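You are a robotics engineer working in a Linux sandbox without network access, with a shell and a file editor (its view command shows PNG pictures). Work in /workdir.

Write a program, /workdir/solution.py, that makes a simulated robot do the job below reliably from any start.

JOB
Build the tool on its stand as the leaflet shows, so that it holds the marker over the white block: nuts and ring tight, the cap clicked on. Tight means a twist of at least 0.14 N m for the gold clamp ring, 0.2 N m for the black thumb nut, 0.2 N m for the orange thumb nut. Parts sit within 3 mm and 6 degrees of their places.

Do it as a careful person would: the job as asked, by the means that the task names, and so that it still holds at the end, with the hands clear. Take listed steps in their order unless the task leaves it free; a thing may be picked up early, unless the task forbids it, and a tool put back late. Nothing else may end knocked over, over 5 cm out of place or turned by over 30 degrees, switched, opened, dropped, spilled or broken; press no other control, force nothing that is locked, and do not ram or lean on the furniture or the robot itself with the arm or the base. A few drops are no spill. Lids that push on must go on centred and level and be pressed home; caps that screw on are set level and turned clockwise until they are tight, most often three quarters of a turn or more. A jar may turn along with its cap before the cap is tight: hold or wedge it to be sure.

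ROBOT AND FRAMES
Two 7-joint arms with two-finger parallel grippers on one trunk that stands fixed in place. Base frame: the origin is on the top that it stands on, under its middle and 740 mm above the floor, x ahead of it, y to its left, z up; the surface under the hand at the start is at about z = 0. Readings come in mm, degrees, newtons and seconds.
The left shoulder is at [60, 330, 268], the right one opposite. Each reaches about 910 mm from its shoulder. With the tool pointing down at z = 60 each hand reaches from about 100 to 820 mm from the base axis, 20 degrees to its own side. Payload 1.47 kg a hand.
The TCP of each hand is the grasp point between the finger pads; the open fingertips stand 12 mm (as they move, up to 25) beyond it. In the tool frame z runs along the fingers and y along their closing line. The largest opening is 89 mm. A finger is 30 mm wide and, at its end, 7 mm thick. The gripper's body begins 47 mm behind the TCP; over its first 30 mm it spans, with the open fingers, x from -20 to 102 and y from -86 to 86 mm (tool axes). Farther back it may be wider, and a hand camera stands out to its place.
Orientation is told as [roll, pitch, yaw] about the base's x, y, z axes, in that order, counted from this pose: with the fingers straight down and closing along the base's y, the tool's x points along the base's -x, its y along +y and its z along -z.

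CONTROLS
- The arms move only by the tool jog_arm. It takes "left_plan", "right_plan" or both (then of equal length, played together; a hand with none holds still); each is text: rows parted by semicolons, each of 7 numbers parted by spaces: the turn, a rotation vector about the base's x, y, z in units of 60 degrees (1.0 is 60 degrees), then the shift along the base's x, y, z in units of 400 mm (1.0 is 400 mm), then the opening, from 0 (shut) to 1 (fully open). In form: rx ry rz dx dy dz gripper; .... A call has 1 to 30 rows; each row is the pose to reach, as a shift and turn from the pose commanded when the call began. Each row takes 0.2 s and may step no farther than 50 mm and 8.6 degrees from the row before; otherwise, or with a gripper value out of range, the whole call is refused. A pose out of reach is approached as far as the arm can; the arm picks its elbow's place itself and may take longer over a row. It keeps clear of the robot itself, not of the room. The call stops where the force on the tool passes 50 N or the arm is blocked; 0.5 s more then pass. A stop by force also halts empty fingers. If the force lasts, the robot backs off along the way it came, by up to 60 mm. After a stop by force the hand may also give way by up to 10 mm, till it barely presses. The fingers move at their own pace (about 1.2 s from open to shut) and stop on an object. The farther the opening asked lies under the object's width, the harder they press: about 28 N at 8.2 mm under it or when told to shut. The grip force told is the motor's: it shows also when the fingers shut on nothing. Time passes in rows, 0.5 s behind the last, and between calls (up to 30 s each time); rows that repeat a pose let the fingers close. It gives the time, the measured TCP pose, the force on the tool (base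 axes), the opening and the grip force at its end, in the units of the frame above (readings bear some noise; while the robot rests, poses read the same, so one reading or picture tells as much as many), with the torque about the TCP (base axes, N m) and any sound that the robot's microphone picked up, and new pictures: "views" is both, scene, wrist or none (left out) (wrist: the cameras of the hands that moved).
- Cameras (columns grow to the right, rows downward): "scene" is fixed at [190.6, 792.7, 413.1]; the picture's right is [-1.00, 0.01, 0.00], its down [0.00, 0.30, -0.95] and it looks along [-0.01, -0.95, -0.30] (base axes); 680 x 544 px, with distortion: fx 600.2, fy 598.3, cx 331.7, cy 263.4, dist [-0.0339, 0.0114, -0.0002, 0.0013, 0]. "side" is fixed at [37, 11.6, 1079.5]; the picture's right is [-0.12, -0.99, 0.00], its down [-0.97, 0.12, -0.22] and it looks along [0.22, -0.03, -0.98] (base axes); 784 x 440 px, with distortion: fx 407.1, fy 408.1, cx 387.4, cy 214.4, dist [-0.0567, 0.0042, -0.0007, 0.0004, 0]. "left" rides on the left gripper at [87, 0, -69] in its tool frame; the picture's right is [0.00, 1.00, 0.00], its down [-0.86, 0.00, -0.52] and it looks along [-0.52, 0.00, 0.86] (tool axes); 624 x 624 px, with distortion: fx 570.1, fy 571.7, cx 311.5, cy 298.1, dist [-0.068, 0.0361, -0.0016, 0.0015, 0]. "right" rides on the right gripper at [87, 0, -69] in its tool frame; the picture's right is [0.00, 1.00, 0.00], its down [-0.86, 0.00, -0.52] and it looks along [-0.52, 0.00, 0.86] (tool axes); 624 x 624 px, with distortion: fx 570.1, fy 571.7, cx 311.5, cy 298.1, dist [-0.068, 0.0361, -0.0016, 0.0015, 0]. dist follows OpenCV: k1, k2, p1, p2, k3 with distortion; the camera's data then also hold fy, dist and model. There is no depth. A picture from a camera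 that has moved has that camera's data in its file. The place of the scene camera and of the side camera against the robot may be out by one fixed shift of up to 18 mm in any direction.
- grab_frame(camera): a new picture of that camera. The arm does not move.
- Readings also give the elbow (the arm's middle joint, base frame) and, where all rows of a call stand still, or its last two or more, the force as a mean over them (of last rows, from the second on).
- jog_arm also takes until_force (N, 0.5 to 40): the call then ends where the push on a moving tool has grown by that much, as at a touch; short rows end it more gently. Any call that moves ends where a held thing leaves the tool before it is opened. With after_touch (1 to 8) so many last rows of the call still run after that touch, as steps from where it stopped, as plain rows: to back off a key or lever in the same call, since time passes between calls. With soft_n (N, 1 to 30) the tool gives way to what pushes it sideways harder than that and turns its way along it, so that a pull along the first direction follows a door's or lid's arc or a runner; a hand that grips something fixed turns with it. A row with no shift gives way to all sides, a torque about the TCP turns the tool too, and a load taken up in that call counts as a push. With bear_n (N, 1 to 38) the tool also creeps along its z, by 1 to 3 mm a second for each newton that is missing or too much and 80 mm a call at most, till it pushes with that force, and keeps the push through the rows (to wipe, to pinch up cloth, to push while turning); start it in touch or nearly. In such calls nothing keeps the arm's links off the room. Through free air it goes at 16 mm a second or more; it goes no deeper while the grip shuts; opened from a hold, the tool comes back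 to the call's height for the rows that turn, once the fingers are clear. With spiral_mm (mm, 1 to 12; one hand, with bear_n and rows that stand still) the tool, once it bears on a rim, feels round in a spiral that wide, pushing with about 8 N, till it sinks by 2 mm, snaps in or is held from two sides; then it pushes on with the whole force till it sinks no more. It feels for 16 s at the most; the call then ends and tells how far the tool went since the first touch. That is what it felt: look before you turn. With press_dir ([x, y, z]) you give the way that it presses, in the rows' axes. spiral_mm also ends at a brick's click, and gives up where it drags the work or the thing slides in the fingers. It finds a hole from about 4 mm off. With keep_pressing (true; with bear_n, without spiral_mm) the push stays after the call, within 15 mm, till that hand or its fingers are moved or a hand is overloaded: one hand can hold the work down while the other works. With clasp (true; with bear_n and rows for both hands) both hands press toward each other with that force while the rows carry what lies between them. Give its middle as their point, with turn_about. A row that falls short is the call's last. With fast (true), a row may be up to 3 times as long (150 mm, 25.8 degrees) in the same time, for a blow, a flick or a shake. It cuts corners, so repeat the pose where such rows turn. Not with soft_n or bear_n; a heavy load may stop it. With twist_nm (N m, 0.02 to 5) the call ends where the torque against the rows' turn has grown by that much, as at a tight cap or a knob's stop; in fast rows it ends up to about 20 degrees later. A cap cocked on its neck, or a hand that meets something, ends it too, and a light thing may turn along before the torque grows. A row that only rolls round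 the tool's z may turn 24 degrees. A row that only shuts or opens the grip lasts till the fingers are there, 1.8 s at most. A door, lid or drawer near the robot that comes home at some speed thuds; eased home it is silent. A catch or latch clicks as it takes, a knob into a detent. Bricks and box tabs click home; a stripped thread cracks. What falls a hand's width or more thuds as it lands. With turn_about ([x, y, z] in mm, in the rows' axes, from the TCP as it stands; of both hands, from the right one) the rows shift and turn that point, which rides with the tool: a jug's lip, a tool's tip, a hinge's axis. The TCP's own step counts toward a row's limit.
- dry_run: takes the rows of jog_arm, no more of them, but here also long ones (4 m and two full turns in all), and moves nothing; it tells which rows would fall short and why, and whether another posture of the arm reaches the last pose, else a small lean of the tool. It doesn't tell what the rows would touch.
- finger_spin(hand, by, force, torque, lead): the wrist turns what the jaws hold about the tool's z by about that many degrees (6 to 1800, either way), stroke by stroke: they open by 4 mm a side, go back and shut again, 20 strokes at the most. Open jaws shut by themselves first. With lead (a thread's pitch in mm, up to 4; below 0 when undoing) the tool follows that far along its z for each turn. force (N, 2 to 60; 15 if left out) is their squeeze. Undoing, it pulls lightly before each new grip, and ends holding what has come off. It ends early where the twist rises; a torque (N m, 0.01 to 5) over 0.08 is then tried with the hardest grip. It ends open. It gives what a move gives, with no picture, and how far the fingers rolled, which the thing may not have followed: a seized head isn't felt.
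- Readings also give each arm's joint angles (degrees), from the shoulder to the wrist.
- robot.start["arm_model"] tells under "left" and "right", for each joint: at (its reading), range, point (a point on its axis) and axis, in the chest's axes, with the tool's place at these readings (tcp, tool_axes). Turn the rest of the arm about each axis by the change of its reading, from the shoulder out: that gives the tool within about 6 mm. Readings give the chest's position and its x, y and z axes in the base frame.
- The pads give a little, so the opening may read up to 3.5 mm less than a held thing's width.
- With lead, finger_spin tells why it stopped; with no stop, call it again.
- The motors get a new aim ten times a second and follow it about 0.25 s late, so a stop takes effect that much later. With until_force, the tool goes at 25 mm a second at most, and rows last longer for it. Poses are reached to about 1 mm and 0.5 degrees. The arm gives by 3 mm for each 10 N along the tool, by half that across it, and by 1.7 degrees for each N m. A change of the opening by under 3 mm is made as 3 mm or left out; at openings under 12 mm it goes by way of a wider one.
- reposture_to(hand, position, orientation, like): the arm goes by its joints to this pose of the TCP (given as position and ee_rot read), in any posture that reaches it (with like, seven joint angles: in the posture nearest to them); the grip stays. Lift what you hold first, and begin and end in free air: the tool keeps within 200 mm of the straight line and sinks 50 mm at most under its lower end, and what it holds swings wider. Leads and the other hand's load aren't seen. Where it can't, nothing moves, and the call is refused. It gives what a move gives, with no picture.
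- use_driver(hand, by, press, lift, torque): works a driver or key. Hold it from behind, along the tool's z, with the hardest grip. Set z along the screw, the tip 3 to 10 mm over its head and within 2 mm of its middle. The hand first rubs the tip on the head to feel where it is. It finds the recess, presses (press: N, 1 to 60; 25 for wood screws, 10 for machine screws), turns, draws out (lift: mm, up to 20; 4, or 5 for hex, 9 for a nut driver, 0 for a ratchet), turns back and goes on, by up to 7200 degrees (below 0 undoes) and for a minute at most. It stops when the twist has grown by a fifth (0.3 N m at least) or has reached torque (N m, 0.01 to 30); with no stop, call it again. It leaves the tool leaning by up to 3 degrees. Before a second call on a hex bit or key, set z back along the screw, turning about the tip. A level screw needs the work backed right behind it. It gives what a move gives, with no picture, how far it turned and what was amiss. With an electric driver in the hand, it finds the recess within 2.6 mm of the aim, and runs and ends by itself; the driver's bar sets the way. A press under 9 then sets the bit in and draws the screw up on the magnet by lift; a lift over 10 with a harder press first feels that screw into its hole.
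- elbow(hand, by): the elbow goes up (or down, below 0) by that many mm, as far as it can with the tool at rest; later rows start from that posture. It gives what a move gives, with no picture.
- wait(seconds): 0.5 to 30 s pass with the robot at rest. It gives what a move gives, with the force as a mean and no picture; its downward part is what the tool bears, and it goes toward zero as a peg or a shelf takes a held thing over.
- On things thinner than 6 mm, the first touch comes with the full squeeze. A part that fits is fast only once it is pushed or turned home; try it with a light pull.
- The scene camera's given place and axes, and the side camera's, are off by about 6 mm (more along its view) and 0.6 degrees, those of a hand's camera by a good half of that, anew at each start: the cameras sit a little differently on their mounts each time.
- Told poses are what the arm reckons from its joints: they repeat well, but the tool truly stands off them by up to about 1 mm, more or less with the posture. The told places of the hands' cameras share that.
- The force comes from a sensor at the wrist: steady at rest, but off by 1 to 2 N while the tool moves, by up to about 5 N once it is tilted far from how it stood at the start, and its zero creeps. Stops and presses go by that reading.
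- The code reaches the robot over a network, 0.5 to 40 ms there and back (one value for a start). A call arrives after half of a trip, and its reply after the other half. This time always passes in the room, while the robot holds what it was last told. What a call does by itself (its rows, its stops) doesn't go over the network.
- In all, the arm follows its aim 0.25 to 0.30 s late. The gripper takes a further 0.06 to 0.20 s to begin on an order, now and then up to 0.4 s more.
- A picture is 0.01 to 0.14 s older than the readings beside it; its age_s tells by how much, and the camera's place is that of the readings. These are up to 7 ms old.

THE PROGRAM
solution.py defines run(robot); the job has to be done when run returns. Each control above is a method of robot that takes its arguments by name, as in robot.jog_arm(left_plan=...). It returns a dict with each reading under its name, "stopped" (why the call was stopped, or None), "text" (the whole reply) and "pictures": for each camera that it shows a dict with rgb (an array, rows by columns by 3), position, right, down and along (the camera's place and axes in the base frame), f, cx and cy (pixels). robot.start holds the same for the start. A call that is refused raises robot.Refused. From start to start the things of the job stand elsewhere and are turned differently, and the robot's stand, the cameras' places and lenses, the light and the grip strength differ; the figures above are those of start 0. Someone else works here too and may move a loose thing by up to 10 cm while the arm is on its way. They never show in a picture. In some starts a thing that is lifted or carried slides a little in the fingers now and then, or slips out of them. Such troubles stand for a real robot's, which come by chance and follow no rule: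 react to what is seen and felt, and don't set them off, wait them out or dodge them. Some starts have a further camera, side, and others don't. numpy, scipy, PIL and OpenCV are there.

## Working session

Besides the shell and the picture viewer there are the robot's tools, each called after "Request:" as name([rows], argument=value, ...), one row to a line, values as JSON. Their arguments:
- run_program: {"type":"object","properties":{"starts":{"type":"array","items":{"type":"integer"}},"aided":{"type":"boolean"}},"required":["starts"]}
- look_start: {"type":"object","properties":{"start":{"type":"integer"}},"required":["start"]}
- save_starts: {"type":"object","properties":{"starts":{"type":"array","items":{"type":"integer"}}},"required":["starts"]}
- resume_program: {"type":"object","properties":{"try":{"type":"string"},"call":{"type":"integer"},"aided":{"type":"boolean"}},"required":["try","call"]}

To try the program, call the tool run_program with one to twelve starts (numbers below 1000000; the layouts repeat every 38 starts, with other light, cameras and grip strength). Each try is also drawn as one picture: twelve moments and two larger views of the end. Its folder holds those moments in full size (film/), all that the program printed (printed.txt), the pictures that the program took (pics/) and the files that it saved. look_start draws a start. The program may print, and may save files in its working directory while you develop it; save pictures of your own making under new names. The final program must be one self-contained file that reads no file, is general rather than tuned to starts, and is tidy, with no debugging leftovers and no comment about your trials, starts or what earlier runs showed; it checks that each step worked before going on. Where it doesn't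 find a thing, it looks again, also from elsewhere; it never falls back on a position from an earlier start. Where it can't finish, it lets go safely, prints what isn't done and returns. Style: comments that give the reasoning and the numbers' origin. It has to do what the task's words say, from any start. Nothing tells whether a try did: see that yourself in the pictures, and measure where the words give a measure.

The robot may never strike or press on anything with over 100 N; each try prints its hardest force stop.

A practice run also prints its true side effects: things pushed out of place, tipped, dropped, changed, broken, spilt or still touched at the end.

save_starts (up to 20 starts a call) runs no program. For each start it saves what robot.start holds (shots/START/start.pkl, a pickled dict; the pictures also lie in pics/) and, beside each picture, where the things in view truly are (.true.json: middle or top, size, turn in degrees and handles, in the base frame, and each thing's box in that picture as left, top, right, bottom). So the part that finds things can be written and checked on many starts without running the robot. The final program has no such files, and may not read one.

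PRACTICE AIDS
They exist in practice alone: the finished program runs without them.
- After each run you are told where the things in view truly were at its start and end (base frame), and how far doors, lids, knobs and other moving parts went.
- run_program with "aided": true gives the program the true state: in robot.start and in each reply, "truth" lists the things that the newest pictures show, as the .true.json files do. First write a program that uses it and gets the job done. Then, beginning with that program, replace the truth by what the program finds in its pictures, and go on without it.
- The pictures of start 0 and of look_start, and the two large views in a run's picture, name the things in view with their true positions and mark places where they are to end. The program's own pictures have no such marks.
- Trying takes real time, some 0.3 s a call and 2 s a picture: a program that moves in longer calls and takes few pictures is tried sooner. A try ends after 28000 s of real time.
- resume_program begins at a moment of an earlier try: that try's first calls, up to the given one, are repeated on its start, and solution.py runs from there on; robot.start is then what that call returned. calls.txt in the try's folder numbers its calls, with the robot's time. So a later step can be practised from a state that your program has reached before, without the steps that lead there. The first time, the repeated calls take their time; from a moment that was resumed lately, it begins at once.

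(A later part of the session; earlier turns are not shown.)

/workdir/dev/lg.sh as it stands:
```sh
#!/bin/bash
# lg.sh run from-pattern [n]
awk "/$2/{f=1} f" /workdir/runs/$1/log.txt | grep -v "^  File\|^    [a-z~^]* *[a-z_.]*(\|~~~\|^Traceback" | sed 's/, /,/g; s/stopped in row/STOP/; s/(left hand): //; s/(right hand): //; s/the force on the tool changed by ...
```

Request:
run_program(starts=[10,0,1,3])

```text
start 10: the program ran to its end; ended at 1368 s after 753 calls; force stops 0; side effects: none; picture: runs/027_start10/film.png
truly, at the start (base frame, mm): block mount middle [149.0, -474.0, 17.0], turned 52.0 degrees; white sample block middle [337.0, -728.0, 21.0], turned -67.0 degrees; profile post middle [258.0, -51.0, 38.0], turned -83.0 degrees; profile post middle [441.0, -215.0, 38.0], turned 174.0 degrees; tool body middle [268.0, 102.0, 54.0], turned -1.0 degrees; guide rod middle [425.0, -413.0, 52.0], turned -90.0 degrees; coil spring middle [426.0, -487.0, 37.0], turned -90.0 degrees; guide rod middle [425.0, -453.0, 52.0], turned -90.0 degrees; coil spring middle [426.0, -522.0, 37.0], turned -90.0 degrees; marker carriage middle [418.0, -294.0, 18.0], turned -76.0 degrees; green spring plate middle [587.0, -559.0, 6.0], turned 74.0 degrees; tracing marker middle [425.0, -597.0, 84.0], turned -90.0 degrees; black thumb nut middle [107.0, 14.0, 8.0], turned -14.0 degrees; black thumb nut middle [411.0, -11.0, 8.0], turned -3.0 degrees; orange thumb nut middle [96.0, -120.0, 8.0], turned -167.0 degrees; gold clamp ring middle [292.0, -463.0, 8.0], turned 19.0 degrees
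truly, at the end (base frame, mm): block mount middle [290.0, -350.0, 29.0], turned -90.0 degrees; white sample block middle [290.0, -350.0, 57.0], turned -89.0 degrees; profile post middle [290.0, -150.0, 49.0], turned 180.0 degrees; profile post middle [290.0, -205.0, 49.0], turned 0.0 degrees; tool body middle [290.0, -235.0, 141.0], turned -90.0 degrees; guide rod middle [276.0, -313.0, 138.0], turned 75.0 degrees; guide rod middle [304.0, -313.0, 138.0], turned 106.0 degrees; coil spring middle [303.0, -312.0, 158.0], turned 120.0 degrees; marker carriage middle [290.0, -339.0, 129.0], turned -90.0 degrees; green spring plate middle [289.0, -303.0, 182.0], turned -90.0 degrees; tracing marker middle [290.0, -363.0, 143.0], turned 49.0 degrees; black thumb nut middle [290.0, -205.0, 108.0], turned -38.0 degrees; black thumb nut middle [290.0, -150.0, 108.0], turned -21.0 degrees; orange thumb nut middle [289.0, -292.0, 195.0], turned -103.0 degrees; gold clamp ring middle [290.0, -362.0, 152.0], turned 45.0 degrees; red pen cap middle [425.0, -558.0, 45.0], turned -90.0 degrees
#623 the ring slipped out of the fingers
#739 no clear way for the left hand
#753 ENDED at step 15 Trouble("the ring can't be found")

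start 0: the program ran to its end; ended at 358 s after 191 calls; force stops 0; side effects: none; picture: runs/027_start0/film.png
truly, at the start (base frame, mm): block mount middle [251.0, -329.0, 17.0], turned -27.0 degrees; white sample block middle [76.0, -109.0, 21.0], turned 161.0 degrees; profile post middle [388.0, 150.0, 38.0], turned -132.0 degrees; profile post middle [155.0, 217.0, 38.0], turned 3.0 degrees; tool body middle [297.0, 252.0, 54.0], turned 91.0 degrees; guide rod middle [426.0, -237.0, 52.0], turned -91.0 degrees; coil spring middle [426.0, -311.0, 37.0], turned -91.0 degrees; guide rod middle [425.0, -277.0, 52.0], turned -91.0 degrees; coil spring middle [425.0, -346.0, 37.0], turned -91.0 degrees; marker carriage middle [590.0, -248.0, 18.0], turned -66.0 degrees; green spring plate middle [242.0, -509.0, 6.0], turned -84.0 degrees; tracing marker middle [424.0, -421.0, 84.0], turned -91.0 degrees; black thumb nut middle [381.0, 13.0, 8.0], turned 177.0 degrees; black thumb nut middle [397.0, -104.0, 8.0], turned -133.0 degrees; orange thumb nut middle [159.0, -12.0, 8.0], turned 122.0 degrees; gold clamp ring middle [151.0, -204.0, 8.0], turned 133.0 degrees
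truly, at the end (base frame, mm): block mount middle [290.0, -150.0, 29.0], turned -90.0 degrees; white sample block middle [291.0, -150.0, 57.0], turned -90.0 degrees; profile post middle [370.0, 60.0, 13.0], turned 174.0 degrees; profile post middle [290.0, 50.0, 50.0], turned -90.0 degrees; tool body middle [297.0, 252.0, 54.0], turned 91.0 degrees; guide rod middle [426.0, -237.0, 52.0], turned -91.0 degrees; coil spring middle [426.0, -311.0, 37.0], turned -91.0 degrees; guide rod middle [425.0, -277.0, 52.0], turned -91.0 degrees; coil spring middle [425.0, -346.0, 37.0], turned -91.0 degrees; marker carriage middle [590.0, -248.0, 18.0], turned -66.0 degrees; green spring plate middle [242.0, -509.0, 6.0], turned -84.0 degrees; tracing marker middle [424.0, -421.0, 84.0], turned -91.0 degrees; black thumb nut middle [387.0, 1.0, 8.0], turned -174.0 degrees; black thumb nut middle [397.0, -104.0, 8.0], turned -133.0 degrees; orange thumb nut middle [159.0, -12.0, 8.0], turned 122.0 degrees; gold clamp ring middle [151.0, -204.0, 8.0], turned 133.0 degrees
#50 the mount slipped out of the fingers
#59 found mount [265.2 -329.2 0.0 y158.3 t0.0]
#69 the mount slipped out of the fingers
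#78 found mount [276.7 -325.3 0.0 y-22.0 t0.0]
#138 the post slipped out of the fingers
#145 found post [365.9 22.7 12.4 y76.0 t90.0]
#191 no way to take the post
#191 no way to take the post
#191 no way to take the post
#191 no way to take the post
#191 no way to take the post
#191 no way to take the post
#191 no way to take the post
#191 no way to take the post
#191 no way to take the post
#191 no way to take the post
#191 ENDED at step 3 Trouble('the post could not be put on')

start 1: the program ran to its end; ended at 1343 s after 760 calls; force stops 0; side effects: none; picture: runs/027_start1/film.png
truly, at the start (base frame, mm): block mount middle [184.0, 17.0, 17.0], turned -157.0 degrees; white sample block middle [236.0, -328.0, 21.0], turned 72.0 degrees; profile post middle [183.0, 449.0, 38.0], turned -74.0 degrees; profile post middle [437.0, 332.0, 38.0], turned -140.0 degrees; tool body middle [376.0, 533.0, 54.0], turned -174.0 degrees; guide rod middle [430.0, -17.0, 52.0], turned -94.0 degrees; coil spring middle [426.0, -91.0, 37.0], turned -94.0 degrees; guide rod middle [427.0, -57.0, 52.0], turned -94.0 degrees; coil spring middle [424.0, -126.0, 37.0], turned -94.0 degrees; marker carriage middle [361.0, -292.0, 18.0], turned -126.0 degrees; green spring plate middle [157.0, -129.0, 6.0], turned -47.0 degrees; tracing marker middle [419.0, -200.0, 84.0], turned -94.0 degrees; black thumb nut middle [451.0, 150.0, 8.0], turned -65.0 degrees; black thumb nut middle [387.0, 97.0, 8.0], turned -4.0 degrees; orange thumb nut middle [315.0, 348.0, 8.0], turned 179.0 degrees; gold clamp ring middle [267.0, -207.0, 8.0], turned -1.0 degrees
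truly, at the end (base frame, mm): block mount middle [290.0, 50.0, 29.0], turned -90.0 degrees; white sample block middle [290.0, 50.0, 57.0], turned -90.0 degrees; profile post middle [290.0, 195.0, 49.0], turned -90.0 degrees; profile post middle [290.0, 250.0, 49.0], turned -90.0 degrees; tool body middle [290.0, 165.0, 141.0], turned -90.0 degrees; guide rod middle [304.0, 87.0, 138.0], turned -15.0 degrees; coil spring middle [275.0, 86.0, 158.0], turned 44.0 degrees; guide rod middle [276.0, 87.0, 138.0], turned -75.0 degrees; coil spring middle [303.0, 87.0, 158.0], turned 121.0 degrees; marker carriage middle [289.0, 61.0, 129.0], turned -90.0 degrees; green spring plate middle [290.0, 97.0, 182.0], turned -90.0 degrees; tracing marker middle [418.0, -200.0, 84.0], turned -72.0 degrees; black thumb nut middle [290.0, 250.0, 108.0], turned -74.0 degrees; black thumb nut middle [290.0, 195.0, 108.0], turned 74.0 degrees; orange thumb nut middle [290.0, 108.0, 195.0], turned -59.0 degrees; gold clamp ring middle [267.0, -207.0, 8.0], turned -1.0 degrees
#600 the marker does not go in
#678 the marker does not go in
#760 ENDED at step 14 Trouble("the marker can't be found")

start 3: the program ran to its end; ended at 2247 s after 1509 calls; force stops 0; side effects: none; picture: runs/027_start3/film.png
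truly, at the start (base frame, mm): block mount middle [338.0, -277.0, 17.0], turned -33.0 degrees; white sample block middle [199.0, -356.0, 21.0], turned 41.0 degrees; profile post middle [190.0, 302.0, 38.0], turned -99.0 degrees; profile post middle [266.0, 385.0, 38.0], turned -95.0 degrees; tool body middle [389.0, 226.0, 54.0], turned 93.0 degrees; guide rod middle [443.0, -138.0, 52.0], turned -90.0 degrees; coil spring middle [445.0, -212.0, 37.0], turned -90.0 degrees; guide rod middle [443.0, -178.0, 52.0], turned -90.0 degrees; coil spring middle [445.0, -247.0, 37.0], turned -90.0 degrees; marker carriage middle [434.0, 39.0, 18.0], turned -138.0 degrees; green spring plate middle [193.0, -175.0, 6.0], turned 167.0 degrees; tracing marker middle [445.0, -322.0, 84.0], turned -90.0 degrees; black thumb nut middle [479.0, 263.0, 8.0], turned -34.0 degrees; black thumb nut middle [401.0, -77.0, 8.0], turned 95.0 degrees; orange thumb nut middle [329.0, 447.0, 8.0], turned -49.0 degrees; gold clamp ring middle [251.0, -496.0, 8.0], turned 58.0 degrees
truly, at the end (base frame, mm): block mount middle [290.0, -50.0, 29.0], turned -90.0 degrees; white sample block middle [290.0, -50.0, 57.0], turned -90.0 degrees; profile post middle [290.0, 96.0, 49.0], turned 180.0 degrees; profile post middle [290.0, 150.0, 49.0], turned 0.0 degrees; tool body middle [290.0, 66.0, 141.0], turned -90.0 degrees; guide rod middle [276.0, -12.0, 138.0], turned 105.0 degrees; coil spring middle [276.0, -12.0, 158.0], turned 91.0 degrees; guide rod middle [304.0, -13.0, 138.0], turned -45.0 degrees; coil spring middle [303.0, -12.0, 158.0], turned 119.0 degrees; marker carriage middle [290.0, -38.0, 129.0], turned -90.0 degrees; green spring plate middle [289.0, -3.0, 182.0],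 turned -90.0 degrees; tracing marker middle [290.0, -61.0, 143.0], turned -119.0 degrees; black thumb nut middle [290.0, 150.0, 108.0], turned 108.0 degrees; black thumb nut middle [290.0, 95.0, 108.0], turned 49.0 degrees; orange thumb nut middle [290.0, 8.0, 195.0], turned -52.0 degrees; gold clamp ring middle [301.0, -230.0, 8.0], turned -30.0 degrees
#1074 the marker does not go in
#1141 the ring does not go in
#1178 the ring does not go in
#1220 the ring does not go in
#1256 the ring does not go in
#1298 the ring does not go in
#1340 the ring does not go in
#1385 the left hand did not get through: out of reach
#1420 the ring does not go in
#1455 the ring does not go in
#1500 the ring does not go in
#1509 ENDED at step 15 Trouble('the ring could not be put on')
```

```bash
cd /workdir; sed -i 's/| grep -v "^  File/| grep -v "genexpr\\|^  File/' dev/lg.sh; dev/lg.sh 027_start10 "STEP 14" 85 | grep -v "fit relocate"
```

```text
STEP 14 marker at call 582
  PLAN marker cost 0.6 (0.5s) right pick 0.0 pitch 0 graze False open 28 thing [424.8 -595.7 23.0 y-90.4 t0.0] spot None
  #583 t1073/1678 jog r 2  [288.6,-292.2,285.3] [0.0,0.0,177.7] F [-0.6,0.7,-1.0] M [-0.11,-0.1,0.0] w 28.5 0.0
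  #584 t1074/1682 rep r 1  [387.3,-402.4,293.6] [0.8,2.9,109.8] F [-0.4,0.6,-1.1] M [-0.1,-0.07,0.0] w 28.5 0.0
  #585 t1076/1684 rep r 1  [424.9,-596.2,235.1] [0.1,-0.1,44.7] F [-0.4,0.4,-0.8] M [-0.08,-0.06,0.0] w 28.5 0.1
  #586 look right
  #587 t1077/1688 jog r 3  [424.9,-596.6,174.8] [0.0,0.0,44.9] F [-0.6,0.4,-0.6] M [-0.06,-0.09,0.0] w 28.5 0.0
  #588 t1080/1693 jog r 14 {'until_force': 8} [424.9,-597.0,119.8] [0.0,0.0,44.9] F [-0.5,0.9,-1.0] M [-0.14,-0.09,0.0] w 28.5 0.1
  #589 t1082/1696 jog r 2  [424.9,-597.1,119.9] [0.0,0.0,44.9] F [-0.6,0.9,-1.1] M [-0.14,-0.09,0.01] w 11.5 28.2
  #590 look right
    fit take marker sup 0.44 d [0.13 0.34 0.  ] [-1.38  1.49  0.01]
    fit take marker sup 0.44 d [ 0. -0. -0.] [-0.    0.01 -0.  ]
  #591 t1084/1702 jog r 6  [424.8,-596.3,235.3] [0.0,0.0,44.9] F [-0.4,0.2,-1.2] M [-0.04,-0.06,0.0] w 11.5 27.7
 > install marker
  #592 t1087/1709 rep r 1  [290.4,-362.4,283.5] [-0.5,-2.1,179.6] F [-0.4,0.6,-1.1] M [-0.1,-0.06,0.0] w 11.5 28.2
  #593 look right
    fit measure_hold marker sup 0.55 d [-0.03  0.   -0.01] [ 0.01 -0.25 -0.  ]
    fit measure_work stand sup 0.76 d [-0.1  -0.12 -0.  ] [-0.01  0.01  0.09]
    fit measure_work carriage sup 0.80 d [-0.06  0.32 -0.  ] [0.01 0.   0.33]
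 > lower marker
  #594 t1088/1713 jog r 2  [289.5,-362.1,253.5] [-0.2,-1.6,-179.9] F [-0.5,0.7,-1.3] M [-0.11,-0.08,0.01] w 11.5 27.5
  #595 t1096/1732 jog r 26 {'until_force': 6} [291.0,-361.6,178.5] [-0.2,-1.6,-179.9] F [-0.7,0.6,0.2] M [-0.07,-0.08,0.01] w 11.5 28.1 STOP 26 force
  #596 t1097/1735 jog r 2  [291.0,-361.6,178.4] [-0.2,-1.6,-179.9] F [-0.5,0.6,-0.9] M [-0.09,-0.08,0.01] w 20.5 0.0
  #597 t1099/1739 jog r 7  [289.6,-361.9,303.4] [-0.2,-1.6,-179.9] F [-0.5,0.4,-1.1] M [-0.06,-0.07,0.0] w 20.5 0.1
 > press_home marker
  #598 t1100/1742 jog r 2  [289.6,-361.9,303.3] [-0.2,-1.6,-179.9] F [-0.4,0.4,-1.0] M [-0.06,-0.06,0.0] w 0.0 22.6
  #599 t1103/1746 rep r 1  [289.2,-361.7,333.2] [0.1,-0.1,89.8] F [-0.5,0.5,-0.9] M [-0.08,-0.07,0.01] w 0.0 22.9
  #600 look right
    fit measure_work stand sup 0.86 d [ 0.45 -0.12 -0.  ] [-0.01  0.01 -0.02]
    fit measure_work carriage sup 0.83 d [ 0.16  0.37 -0.  ] [-0.   -0.    0.07]
  #601 t1108/1755 jog r 19 {'until_force': 5} [289.0,-361.7,239.8] [0.1,-0.1,90.0] F [-0.5,0.8,-1.1] M [-0.13,-0.08,0.01] w 0.0 22.6
  #602 t1111/1763 jog r 18 {'until_force': 4} [289.3,-361.3,227.6] [0.0,-0.1,90.0] F [-0.5,0.5,0.2] M [-0.11,-0.08,0.01] w 0.0 22.4 STOP 17 force
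  #603 t1114/1771 jog r 8 {'bear_n': 6} [290.9,-361.8,227.4] [-0.2,0.0,89.9] F [-0.6,0.1,6.1] M [-0.11,-0.02,0.0] w 0.0 23.0
  #604 t1115/1776 jog r 6  [289.5,-361.7,328.8] [0.0,-0.1,90.0] F [-0.6,0.5,-0.9] M [-0.09,-0.09,0.0] w 0.0 22.5
STEP 15 ring at call 604
  PLAN ring cost 1.3 (0.5s) right pick 0.4 pitch 0 graze False open 44 thing [291.6 -462.6 0.0 y-3.1 t0.0] spot None
  #605 t1117/1780 jog r 2  [289.5,-361.7,328.6] [0.1,-0.1,90.0] F [-0.5,0.6,-0.9] M [-0.1,-0.08,0.0] w 43.2 0.2
  #606 t1119/1782 rep r 1  [291.6,-462.9,145.6] [0.0,-0.2,87.1] F [-0.4,0.5,-0.9] M [-0.07,-0.07,0.0] w 43.2 0.0
  #607 look right
  #608 t1120/1786 jog r 4  [291.2,-463.0,43.6] [0.0,-0.1,87.1] F [-0.3,-0.1,-1.0] M [0.01,-0.05,0.0] w 43.2 0.2
  #609 look right
  #610 t1121/1789 jog r 2  [291.9,-464.5,43.4] [-0.1,-0.1,87.1] F [-0.5,0.3,-1.2] M [-0.04,-0.09,0.01] w 43.2 0.0
  #611 t1123/1791 jog r 4 {'until_force': 8} [291.5,-464.2,31.0] [-0.1,-0.1,87.1] F [-0.6,0.3,-0.8] M [-0.06,-0.09,0.0] w 43.2 0.0
  #612 t1124/1794 jog r 2  [291.6,-464.3,31.1] [-0.1,-0.1,87.1] F [-0.6,0.3,-0.7] M [-0.06,-0.09,0.0] w 27.5 27.7
  #613 look right
    fit take ring sup 0.93 d [ 0.03 -0.2  -0.  ] [-0.   -0.    0.01]
    fit take ring sup 0.91 d [0.03 0.01 0.04] [-0.02  0.59  0.  ]
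  #614 t1126/1799 jog r 6  [291.1,-464.0,146.3] [-0.1,-0.1,87.1] F [-0.4,0.4,-1.2] M [-0.07,-0.07,0.0] w 27.5 27.6
 > install ring
  #615 t1128/1804 jog r 4  [291.5,-464.1,226.4] [-0.1,-0.1,87.1] F [-0.6,0.5,-1.2] M [-0.08,-0.1,0.0] w 27.5 27.6
  #616 t1129/1806 rep r 1  [288.9,-362.1,275.2] [-0.3,-0.2,90.0] F [-0.3,0.5,-1.2] M [-0.08,-0.06,0.0] w 27.5 28.1
  #617 look right
    fit measure_hold ring sup 0.88 d [-0.04 -0.01  0.01] [ 0.  -0.2  0. ]
    fit measure_work stand sup 0.83 d [-0.23 -0.19 -0.  ] [-0.01  0.01 -0.07]
    fit measure_work carriage sup 0.85 d [0.09 0.16 0.  ] [ 0.02 -0.   -0.07]
 > lower ring
  #618 t1131/1813 jog r 5  [288.9,-362.2,244.4] [-0.4,0.2,119.9] F [-0.4,0.5,-1.2] M [-0.08,-0.07,0.01] w 27.5 27.7
  #619 t1137/1828 jog r 18 {'until_force': 6} [288.8,-362.9,174.5] [-0.3,0.3,119.8] F [-0.1,-0.2,0.1] M [-0.12,-0.12,-0.01] w 27.5 27.7 STOP 17 force
  #620 t1138/1835 jog r 5 {'bear_n': 5} [289.0,-362.9,174.3] [0.0,-0.4,60.1] F [-2.4,0.0,3.6] M [0.01,0.01,0.04] w 27.5 28.3
  #621 t1140/1841 jog r 5  [288.4,-362.4,176.9] [-0.2,-0.3,60.2] F [-1.3,0.9,-3.7] M [-0.12,-0.14,0.03] w 27.5 27.5
  #622 t1141/1848 jog r 5  [288.9,-362.4,177.5] [-0.2,-0.1,120.2] F [0.1,1.0,-4.2] M [-0.16,0.01,-0.01] w 27.2 28.3
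 > lower ring
  #623 t1143/1853 jog r 3  [289.6,-360.5,238.0] [0.1,-0.5,120.1] F [-1.1,3.1,-18.6] M [0.0,-0.05,0.01] w 9.9 28.1
PRINT the ring slipped out of the fingers
 > recover
  #624 t1145/1861 jog r 2  [290.2,-360.9,237.1] [0.1,-0.5,120.1] F [-0.6,0.6,-1.1] M [-0.1,-0.09,0.0] w 17.9 0.1
  #625 t1146/1863 jog r 3  [291.2,-361.5,283.8] [-0.1,-0.1,119.6] F [-0.7,0.6,-1.1] M [-0.09,-0.11,0.0] w 17.9 0.0
 > find ring
  #626 t1148/1866 jog r 2  [291.2,-361.5,283.8] [-0.1,-0.1,119.6] F [-0.6,0.4,-1.1] M [-0.06,-0.1,0.01] w 88.3 0.1
  #627 t1151/1869 rep r 1  [220.8,-399.4,214.8] [-0.2,-0.1,29.9] F [-0.4,0.4,-1.2] M [-0.07,-0.06,0.0] w 88.3 0.0
  #628 look right
  #629 t1153/1874 rep r 1  [328.6,-428.0,214.6] [0.2,-0.1,120.0] F [-0.3,0.3,-0.8] M [-0.05,-0.04,0.0] w 88.3 0.0
  #630 look right
  #631 t1154/1878 jog r 2  [328.2,-427.8,254.8] [0.2,-0.1,119.9] F [-0.3,0.3,-1.0] M [-0.05,-0.06,0.0] w 88.3 0.2
  #632 t1157/1882 rep r 1  [289.1,-281.5,254.4] [0.0,0.0,-90.0] F [-0.6,0.3,-0.8] M [-0.05,-0.1,0.01] w 88.3 0.2
  #633 t1158/1884 jog r 2  [289.1,-281.5,215.0] [0.0,0.0,-90.1] F [-0.3,0.3,-1.0] M [-0.06,-0.05,0.0] w 88.3 0.1
  #634 look right
    leads [(0.17,[454.0,-295.0,5.0],1),(0.17,[454.0,-235.0,5.0],1),(0.15,[169.0,-205.0,5.0],1),(0.14,[489.0,-285.0,5.0],1)]
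  #635 t1160/1889 jog r 2  [288.5,-281.8,249.1] [0.0,0.0,-90.1] F [-0.5,0.4,-1.3] M [-0.06,-0.08,0.0] w 88.3 0.1
  #636 t1164/1895 rep r 1  [415.0,-363.7,250.1] [0.1,0.0,59.9] F [-0.5,0.6,-1.1] M [-0.1,-0.08,0.01] w 88.3 0.1
  #637 t1166/1897 jog r 2  [415.2,-363.7,209.5] [0.1,0.0,60.0] F [-0.7,0.4,-1.1] M [-0.06,-0.12,0.01] w 88.3 0.0
```

```bash
cd /workdir; ls; wc -l src/*; ls dev; ls runs | tail
```

```text
dev
pics
runs
shots
solution.py
src
src_v1
start0
view
   131 src/a_head.py
   354 src/b_shapes.py
   356 src/c_vision.py
   168 src/c_wander.py
   106 src/d_arm.py
   374 src/e_hand.py
   221 src/f_survey.py
   124 src/f_tfind.py
   212 src/g_plan.py
   340 src/h_job.py
   128 src/i_run.py
  2514 total
ba.py
base.py
build.sh
dims.npy
dims.py
dims_v1.npy
drops.py
e1.py
e2.py
e3.py
e4.py
e5.py
e6.py
e7.py
e8.py
e9.py
edit.py
fake.py
fing.py
grip.py
hooks.py
leaf.py
lg.sh
lib.py
mk.py
mont.py
r1.py
room.py
s1.py
sf.py
show.py
sv.py
sv2.py
t1.py
t10.py
t11.py
t12.py
t13.py
t14.py
t2.py
t3.py
t4.py
t5.py
t6.py
t7.py
t8.py
t9.py
tri.py
vis0.py
023_start4
023_start5
023_start7
024_start10
025_start10
026_start10
027_start0
027_start1
027_start10
027_start3
```

```bash
cd /workdir; cat src/a_head.py src/b_shapes.py
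```

```text
"""Build the marker tool on its test stand, in the leaflet's order.

The hand cameras find every part by fitting a wire model of it to the edges in
their pictures. Each part is picked from above, measured again in the fingers,
set on its place with a watch on the force, and then checked in a picture.

Units are mm, degrees and newtons. A pose is a 4 x 4 matrix. The sizes of the
parts, the gripper and the furniture were measured in close hand-camera
pictures taken from several sides.
"""
import collections
import functools
import itertools

import cv2
import numpy as np
from numpy.linalg import inv as inverse
from scipy import fft
from scipy.spatial import ConvexHull, cKDTree
from scipy.spatial.transform import Rotation


class Trouble(Exception):
    """A move or a check went wrong; the step may be tried again."""


class Blocked(Trouble):
    """The arm could not go the chosen way; another way may do."""


# ---------------------------------------------------------------- geometry

def pose(x=0.0, y=0.0, z=0.0, yaw=0.0, pitch=0.0, roll=0.0):
    T = np.eye(4)
    T[:3, :3] = Rotation.from_euler("xyz", [roll, pitch, yaw], degrees=True).as_matrix()
    T[:3, 3] = x, y, z
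    return T


def carry(T, points):
    return np.asarray(points, float) @ T[:3, :3].T + T[:3, 3]


def shifted(T, x=0.0, y=0.0, z=0.0):
    """T moved along the base's axes."""
    out = T.copy()
    out[:3, 3] += x, y, z
    return out


def twisted(T, twist, centre):
    """T turned about a point by twist[3:] (a rotation vector in radians) and moved by twist[:3]."""
    step = np.eye(4)
    step[:3, :3] = Rotation.from_rotvec(twist[3:]).as_matrix()
    step[:3, 3] = centre - step[:3, :3] @ centre + twist[:3]
    return step @ T


def turned(T, yaw, centre):
    """T turned about the upright through a point."""
    return twisted(T, np.array([0, 0, 0, 0, 0, np.radians(yaw)]), np.asarray(centre, float))


def turn_between(A, B):
    """The rotation vector (degrees, base axes) that takes A's axes to B's."""
    return Rotation.from_matrix(B[:3, :3] @ A[:3, :3].T).as_rotvec(degrees=True)


def yaw_of(T):
    return np.degrees(np.arctan2(T[1, 0], T[0, 0]))


def tilt_of(T):
    return np.degrees(np.arccos(np.clip(T[2, 2], -1, 1)))


def alike(A, B, distance, angle):
    return norm(A[:3, 3] - B[:3, 3]) < distance and norm(turn_between(A, B)) < angle


def wrap(angle, period=360.0):
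    return (angle + period / 2) % period - period / 2


def norm(v):
    return np.linalg.norm(v, axis=-1)


def rectangle(x0, x1, y0, y1, z):
    return np.array([(x0, y0, z), (x1, y0, z), (x1, y1, z), (x0, y1, z)], float)


def hoop(r, z, count=16):
    a = np.arange(count) * 2 * np.pi / count
    return np.c_[r * np.cos(a), r * np.sin(a), np.full(count, z)]


def skin_of(corners, gap):
    """Points all over the convex hull of some corners, about a gap apart."""
    points = []
    for triangle in corners[ConvexHull(corners).simplices]:
        count = int(norm(triangle - np.roll(triangle, 1, 0)).max() / gap) + 1
        i, j = np.triu_indices(count + 1)
        points.append(np.c_[i, j - i, count - j] / count @ triangle)
    points = np.concatenate(points)
    return np.r_[corners, points[np.unique((points / gap).round(), axis=0, return_index=True)[1]]]


def faces_of(corners):
    """The planes (outward normal, offset) of the convex hull of some points."""
    return np.unique(ConvexHull(corners).equations.round(4), axis=0)


def blocked(solids, points, eye, slack=0.3):
    """Which points are hidden from the eye by convex solids, each shrunk by the slack."""
    hidden = np.zeros(len(points), bool)
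    for faces in solids:
        height = points @ faces[:, :3].T + faces[:, 3] + slack
        rate = (eye - points) @ faces[:, :3].T
        at = -height / np.where(rate == 0, 1e-9, rate)
        hidden |= np.where(rate >= 0, at, 1).min(1) > np.where(rate < 0, at, 0).max(1).clip(0)
    return hidden


DOWN = pose(pitch=180)      # the tool's axes with the fingers straight down


def tool_pose(point, yaw, pitch=0.0):
    """Fingers down at a point; yaw is the way the hand's camera faces."""
    return pose(*point, yaw=yaw, pitch=pitch) @ DOWN


# ---------------------------------------------------------------- wire models

class Shape:
    """A rigid thing in its own frame: points along its edges, and convex solids that hide them.

    Every point has a tangent and a weight. A point with a radius lies on a
    cylinder's axis and stands for the cylinder's outline, wherever the eye is.
    """

    def __init__(self, gap=1.5):
        self.gap = gap
        self.rows = np.zeros((0, 8))
        self.corners = []

    def line(self, a, b, weight=1.0, radius=0.0):
        a, b = np.array(a, float), np.array(b, float)
        count = max(2, round(norm(b - a) / self.gap))
        rows = np.tile(np.r_[a, (b - a) / norm(b - a), radius, weight], (count, 1))
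        rows[:, :3] += np.outer(np.arange(1, count + 1) / (count + 1), b - a)
        self.rows = np.r_[self.rows, rows]

    def loop(self, points, weight=1.0):
        for a, b in zip(points, np.roll(points, -1, 0)):
            self.line(a, b, weight)

    def circle(self, x, y, z, r, weight=1.0):
        a = np.linspace(0, 2 * np.pi, max(24, round(2 * np.pi * r / self.gap)), endpoint=False)
        zero = 0 * a
        self.rows = np.r_[self.rows, np.c_[x + r * np.cos(a), y + r * np.sin(a), z + zero,
                                           -np.sin(a), np.cos(a), zero, zero, weight + zero]]

    def box(self, x0, x1, y0, y1, z0, z1, foot=0.3):
        """The foot counts less, as the shadow on the table blurs it."""
        low, high = rectangle(x0, x1, y0, y1, z0), rectangle(x0, x1, y0, y1, z1)
        self.loop(low, foot)
        self.loop(high)
        for a, b in zip(low, high):
            self.line(a, b)
        self.corners.append(np.r_[low, high])

    def cylinder(self, x, y, r, z0, z1, top=1.0, foot=0.3, side=1.0):
        for sign in (-1, 1):
            self.line((x, y, z0), (x, y, z1), side, sign * r)
        self.circle(x, y, z0, r, foot)
        self.circle(x, y, z1, r, top)
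        self.corners.append(np.r_[hoop(r, z0), hoop(r, z1)] + (x, y, 0))

    def pin(self, x, y, r, z0, z1):
        """A stud or rod: its end tapers over 2.5 mm to half its width."""
        self.cylinder(x, y, r, z0, z1 - 2.5, top=0, foot=0)
        self.circle(x, y, z1, r / 2, 0.3)

    def edges(self):
        return self.rows[self.rows[:, 7] > 0]

    def solids(self):
        return [faces_of(c) for c in self.corners]

    def skins(self):
        return [skin_of(c, 2.5 * self.gap) for c in self.corners]

    def skin(self):
        return np.concatenate(self.skins)

    def bounds(self):
        """The box round each solid, as its lowest and highest corner."""
        return np.array([(c.min(0), c.max(0)) for c in self.corners])

    def middle(self):
        return (self.bounds.min((0, 1)) + self.bounds.max((0, 1))) / 2

    def radius(self):
        return norm(self.skin - self.middle).max()

    def outline(self, eye):
        """The edge points as they appear from an eye given in the shape's frame."""
        point, tangent, radius = self.edges[:, :3], self.edges[:, 3:6], self.edges[:, 6]
        across = eye - point
        across -= tangent * (across * tangent).sum(1)[:, None]
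        distance = np.maximum(norm(across), np.abs(radius) + 1)
        across /= distance[:, None]
        sine = np.abs(radius) / distance
        return (point + (radius * np.sqrt(1 - sine ** 2))[:, None] * np.cross(tangent, across)
                + (np.abs(radius) * sine)[:, None] * across)


STUDS = (-115.0, -60.0)     # along the stand, whose x runs from the studs to the peg
STUD_TOP = 107.0
PEG = 85.0
PLATE_TOP = 12.0


def stand_shape():
    s = Shape(2.5)
    s.box(-154.3, 154.3, -59.2, 59.2, 0, PLATE_TOP, foot=0)
    s.loop(rectangle(-45, 45, -53, -37, PLATE_TOP + 0.2), 1.5)       # the label
    s.loop(rectangle(-42, 42, -47, -43, PLATE_TOP + 0.2), 0)         # its print
    for x, y in itertools.product((-144, 144), (-49, 49)):
        s.circle(x, y, PLATE_TOP + 0.5, 4.5, 0.3)                   # the screws
    for x in STUDS:
        s.cylinder(x, 0, 2.7, PLATE_TOP, 92, top=0, foot=0, side=0.5)
        s.pin(x, 0, 2.9, 92, STUD_TOP)
    s.box(PEG - 8, PEG + 8, -6, 6, PLATE_TOP, 18)
    return s


def rack_shape():
    s = Shape(2.5)
    s.box(-115, 115, -29.9, 29.9, 0, 20, foot=0)
    s.cylinder(90, 0, 13.9, 20, 60)                                  # the marker's cup
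    for x in (-95, -55):
        s.circle(x, 0, 20, 3.3, 0)                                   # the rods' holes
    for x in (-20, 15, 50):
        s.cylinder(x, 0, 2.5, 20, 28, top=0, foot=0, side=0)         # the pegs
    return s


def easel_shape():
    """The leaflet, 428 mm wide, leans back at 60 degrees on a foot 190 mm deep."""
    s = Shape(4)
    sheet = np.array([(0, -214, 3), (0, 214, 3), (150, 214, 265), (150, -214, 265)], float)
    s.loop(sheet)
    s.corners.append(np.r_[sheet, sheet + (0, 0, 5), rectangle(0, 190, -214, 214, 0)])
    return s


def trunk_shape():
    """The robot's fixed parts: the camera mast, which leans back, and a column under each shoulder."""
    s = Shape(3)
    s.cylinder(0, 0, 48, 0, 100)
    s.box(-118, 76, -27, 27, 100, 124)
    s.corners.append(np.r_[hoop(20, 124), hoop(20, 900) - (215, 0, 0)])
    for y in (-330, 330):
        s.cylinder(60, y, 64, 0, 14)
        s.cylinder(60, y, 49, 14, 315)
    return s


CORNERS = ((313, -470), (313, 467))     # from the stand's middle, in the base's axes


def corner_shape():
    """The room in a back corner of the bench where a spool may be kept."""
    s = Shape(4)
    s.cylinder(0, 0, 106, 0, 72)
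    return s


def walls_shape():
    """From the stand's middle, in the base's axes: the back wall is 460 mm on, the side wall 915 mm right."""
    s = Shape(12)
    s.box(445, 446, -900, 900, 0, 800)
    s.box(-700, 445, -901, -900, 0, 800)
    return s


def mount_shape():
    s = Shape()
    s.cylinder(0, 0, 27.8, 0, 9.9, top=0.5, foot=0.5)
    s.cylinder(0, 0, 24.5, 20, 24.3, foot=0)
    s.box(-11.05, 11.05, -8.05, 8.05, 24.3, 33.2, foot=0.5)          # the key for the block
    return s


def block_shape():
    """Its ends slope, and its top is a wave across the width; two stripes lie near the +x end."""
    s = Shape(2)
    profile = [(-27, 30.2), (-20, 32.2), (-13.5, 35.2), (-7, 38.2), (0, 40.2), (7, 40.2),
               (13.5, 38.9), (20, 37.5), (27, 37)]
    ends = [np.array([(sign * (45 - 0.255 * z), y, z) for y, z in [(-27, 0)] + profile + [(27, 0)]])
            for sign in (-1, 1)]
    for end in ends:
        for k in range(len(end) - 1):
            s.line(end[k], end[k + 1], 1.0 if k in (0, len(end) - 2) else 0.3)
        s.line(end[0], end[-1], 0.6)
    for k in (0, 1, -2, -1):
        s.line(ends[0][k], ends[1][k], 0.6 if k in (0, -1) else 1.0)
    s.corners.append(np.concatenate([end[[0, 1, 6, -2, -1]] for end in ends]))
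    return s


def post_shape():
    """A 25 mm profile with a slot in each face and a bore."""
    s = Shape(1.2)
    for quarter, y in itertools.product(range(4), (-1, 1)):
        T = pose(yaw=90 * quarter)
        for a, b, weight in (((12.45, 3 * y, 75), (12.45, 11.4 * y, 75), 1),
                             ((12.45, 3 * y, 0), (12.45, 11.4 * y, 0), 0.3),
                             ((7.15, 0, 75), (7.15, 2.6 * y, 75), 1),
                             ((7.15, 2.9 * y, 75), (10.2, 5.6 * y, 75), 1),
                             ((12.45, 3 * y, 0), (12.45, 3 * y, 75), 0.25),
                             ((12.45, 11.4 * y, 0), (12.45, 11.4 * y, 75), 0.25)):
            s.line(*carry(T, [a, b]), weight)
    s.circle(0, 0, 75, 3.15)
    s.corners.append(np.r_[rectangle(-12.45, 12.45, -11.4, 11.4, 0), rectangle(-11.4, 11.4, -12.45, 12.45, 0),
                           rectangle(-12.45, 12.45, -11.4, 11.4, 75), rectangle(-11.4, 11.4, -12.45, 12.45, 75)])
    return s


BAR_HOLES = (-84.6, -29.6)  # along the body, whose x runs from the bar to the foot
ROD_HOLE = (78.4, 14.0)
COLUMN_STUD = 57.4


def body_shape():
    s = Shape(2)
    s.box(-101.4, -10.9, -16.85, 16.85, 0, 13.8)                     # bar
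    s.box(64.3, 101.3, -23.9, 23.9, 0, 23.8)                         # foot
    s.box(50.6, 64.3, -11.4, 11.4, 0, 88.8)                          # column
    s.pin(COLUMN_STUD, 0, 2.95, 88.8, 108)
    for x in BAR_HOLES:
        s.circle(x, 0, 13.8, 3.3)
    for y in (-1, 1):
        s.circle(ROD_HOLE[0], y * ROD_HOLE[1], 23.8, 3.1)
        s.line((-10.9, 8.85 * y, 14.9), (50.6, 8.85 * y, 69.4))      # strut
        s.line((0, 8.85 * y, 1.9), (50.6, 8.85 * y, 46.7))
    s.corners.append(np.array([(x, y, z) for y in (-8.85, 8.85)
                               for x, z in ((-10.9, 0), (-10.9, 14.9), (50.6, 69.4), (50.6, 46.7), (-2, 0))]))
    return s


def nut_shape():
    s = Shape(1.2)
    s.cylinder(0, 0, 12.9, 5, 14.3, foot=0.15)
    s.circle(0, 0, 15, 3.2, 1.5)
    s.cylinder(0, 0, 7, 0, 5, top=0, foot=1, side=0.5)               # the steel hub
    s.circle(0, 0, 0, 3.2, 1.5)
    return s


def ring_shape():
    s = Shape(1.2)
    s.cylinder(0, 0, 13.4, 0.5, 14, top=0, foot=0.15, side=0.5)
    s.circle(0, 0, 15.2, 13.0)
    s.circle(0, 0, 15.2, 6.2, 1.5)
    s.circle(0, 0, 0, 9.7, 1.5)                                      # the thread's mouth
    return s


CARRIAGE_HOLES = -25.7
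HOLDER = 23.3


def carriage_shape():
    s = Shape()
    s.box(-36.5, -13.9, -23.85, 23.85, 0, 29.7)                      # sliding block
    s.box(-13.9, 14, -8.8, 8.8, 0, 25.5)                             # arm
    s.cylinder(HOLDER, 0, 13, 0, 29.9)
    s.cylinder(HOLDER, 0, 9.45, 29.9, 36)                            # the thread for the ring
    s.circle(HOLDER, 0, 36, 7.05)
    for y in (-1, 1):
        s.circle(CARRIAGE_HOLES, y * ROD_HOLE[1], 29.7, 3.3)
    return s


def plate_shape():
    s = Shape()
    s.box(-22, 22, -24, 24, 0, 11.9)
    for x, y in ((-11, 0), (10, -14), (10, 14)):
        s.circle(x, y, 11.9, 3.35)
    return s


def rod_shape():
    s = Shape()
    s.cylinder(0, 0, 3, 2, 93, top=0, foot=0)
    for z in (0.5, 94.5):
        s.circle(0, 0, z, 2, 0.3)
    return s


def spring_shape():
    s = Shape()
    s.cylinder(0, 0, 5.2, 0, 34, top=0.5, foot=0.5)
    return s


def marker_shape():
    """From the tip up: nib, cone, barrel with its collar, and the red end that takes the cap."""
    s = Shape()
    s.cylinder(0, 0, 2.3, 0, 7, top=0.3, foot=0.3)
    s.cylinder(0, 0, 3.3, 7, 15, top=0, foot=0)
    s.cylinder(0, 0, 5.2, 15, 37, top=0, foot=0.5)
    for z, r in ((26, 5.2), (30, 5.2), (63, 6.1), (65, 6.1)):        # red bands
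        s.circle(0, 0, z, r)
    s.cylinder(0, 0, 6.85, 37, 40, top=0.5, foot=0.5)
    s.cylinder(0, 0, 6.1, 40, 97, foot=0)
    s.cylinder(0, 0, 5.1, 97, 121, top=0, foot=0)
    s.circle(0, 0, 122, 4.8)
    return s


def cap_shape():
    s = Shape()
    s.cylinder(0, 0, 7.3, 0, 47.5, top=0, foot=1)
    s.circle(0, 0, 0, 5.4, 1.5)                                      # its mouth
    s.circle(0, 0, 49, 6.4)
    return s


SHAPES = {"stand": stand_shape(), "rack": rack_shape(), "easel": easel_shape(), "corner": corner_shape(),
          "trunk": trunk_shape(), "walls": walls_shape(), "mount": mount_shape(),
          "block": block_shape(), "post": post_shape(), "body": body_shape(), "black nut": nut_shape(),
          "orange nut": nut_shape(), "ring": ring_shape(), "carriage": carriage_shape(),
          "plate": plate_shape(), "rod": rod_shape(), "spring": spring_shape(), "marker": marker_shape(),
          "cap": cap_shape()}

FULL_OPENING = 88.8


def fingertip(opening):
    """How far the tips stand beyond the TCP: each finger swings on a 55 mm link."""
    return np.sqrt(55 ** 2 - (opening / 2 - 9) ** 2) - 30


def open_fingers_shape():
    """The outline of the fully open fingers against the table, in the tool frame."""
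    s = Shape(0.6)
    for y in (-1, 1):
        s.line((-15.55, 44.9 * y, -12), (-15.55, 44.9 * y, 9))       # the pad's far edge
        s.line((-12, 44.9 * y, 11.95), (12, 44.9 * y, 11.95))        # the pad's end
        s.line((15, 46.4 * y, 11.03), (15, 50.4 * y, 11.03), 3)      # the finger's end
        s.line((15, 52.06 * y, 6), (15, 52.06 * y, 11))              # its outer edge
    s.middle = np.zeros(3)
    return s


OPEN_FINGERS = open_fingers_shape()


def hand_boxes(opening):
    """Boxes (lowest and highest corner, tool frame) round the gripper; the first two are the pads."""
    half, tip = opening / 2, fingertip(opening)
    finger = [((-15.5, half, tip - 41), (15.5, half + 6.5, tip)),
              ((-10, half + 6.5, tip - 41), (10, half + 14, tip - 7)),
              ((-15, min(half + 2, 30), -47), (15, half + 22, tip - 39)),
              ((-9, half + 10, -75), (9, 54 + 0.39 * opening, tip - 56))]
    boxes = []
    for low, high in finger:
        boxes += [(low, high), ((low[0], -high[1], low[2]), (high[0], -low[1], high[2]))]
    return np.array(boxes + [((-22, -53, -80), (31, 53, -47)),       # palm
                             ((-38, -53, -230), (38, 53, -80)),      # housing and flange
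                             ((-57, -18, -121), (-30, 18, -81)),     # box on the far side
                             ((38, -8, -128), (80, 8, -85)),         # stalk
                             ((73, -16, -101), (112, 16, -64))], float)      # camera
```

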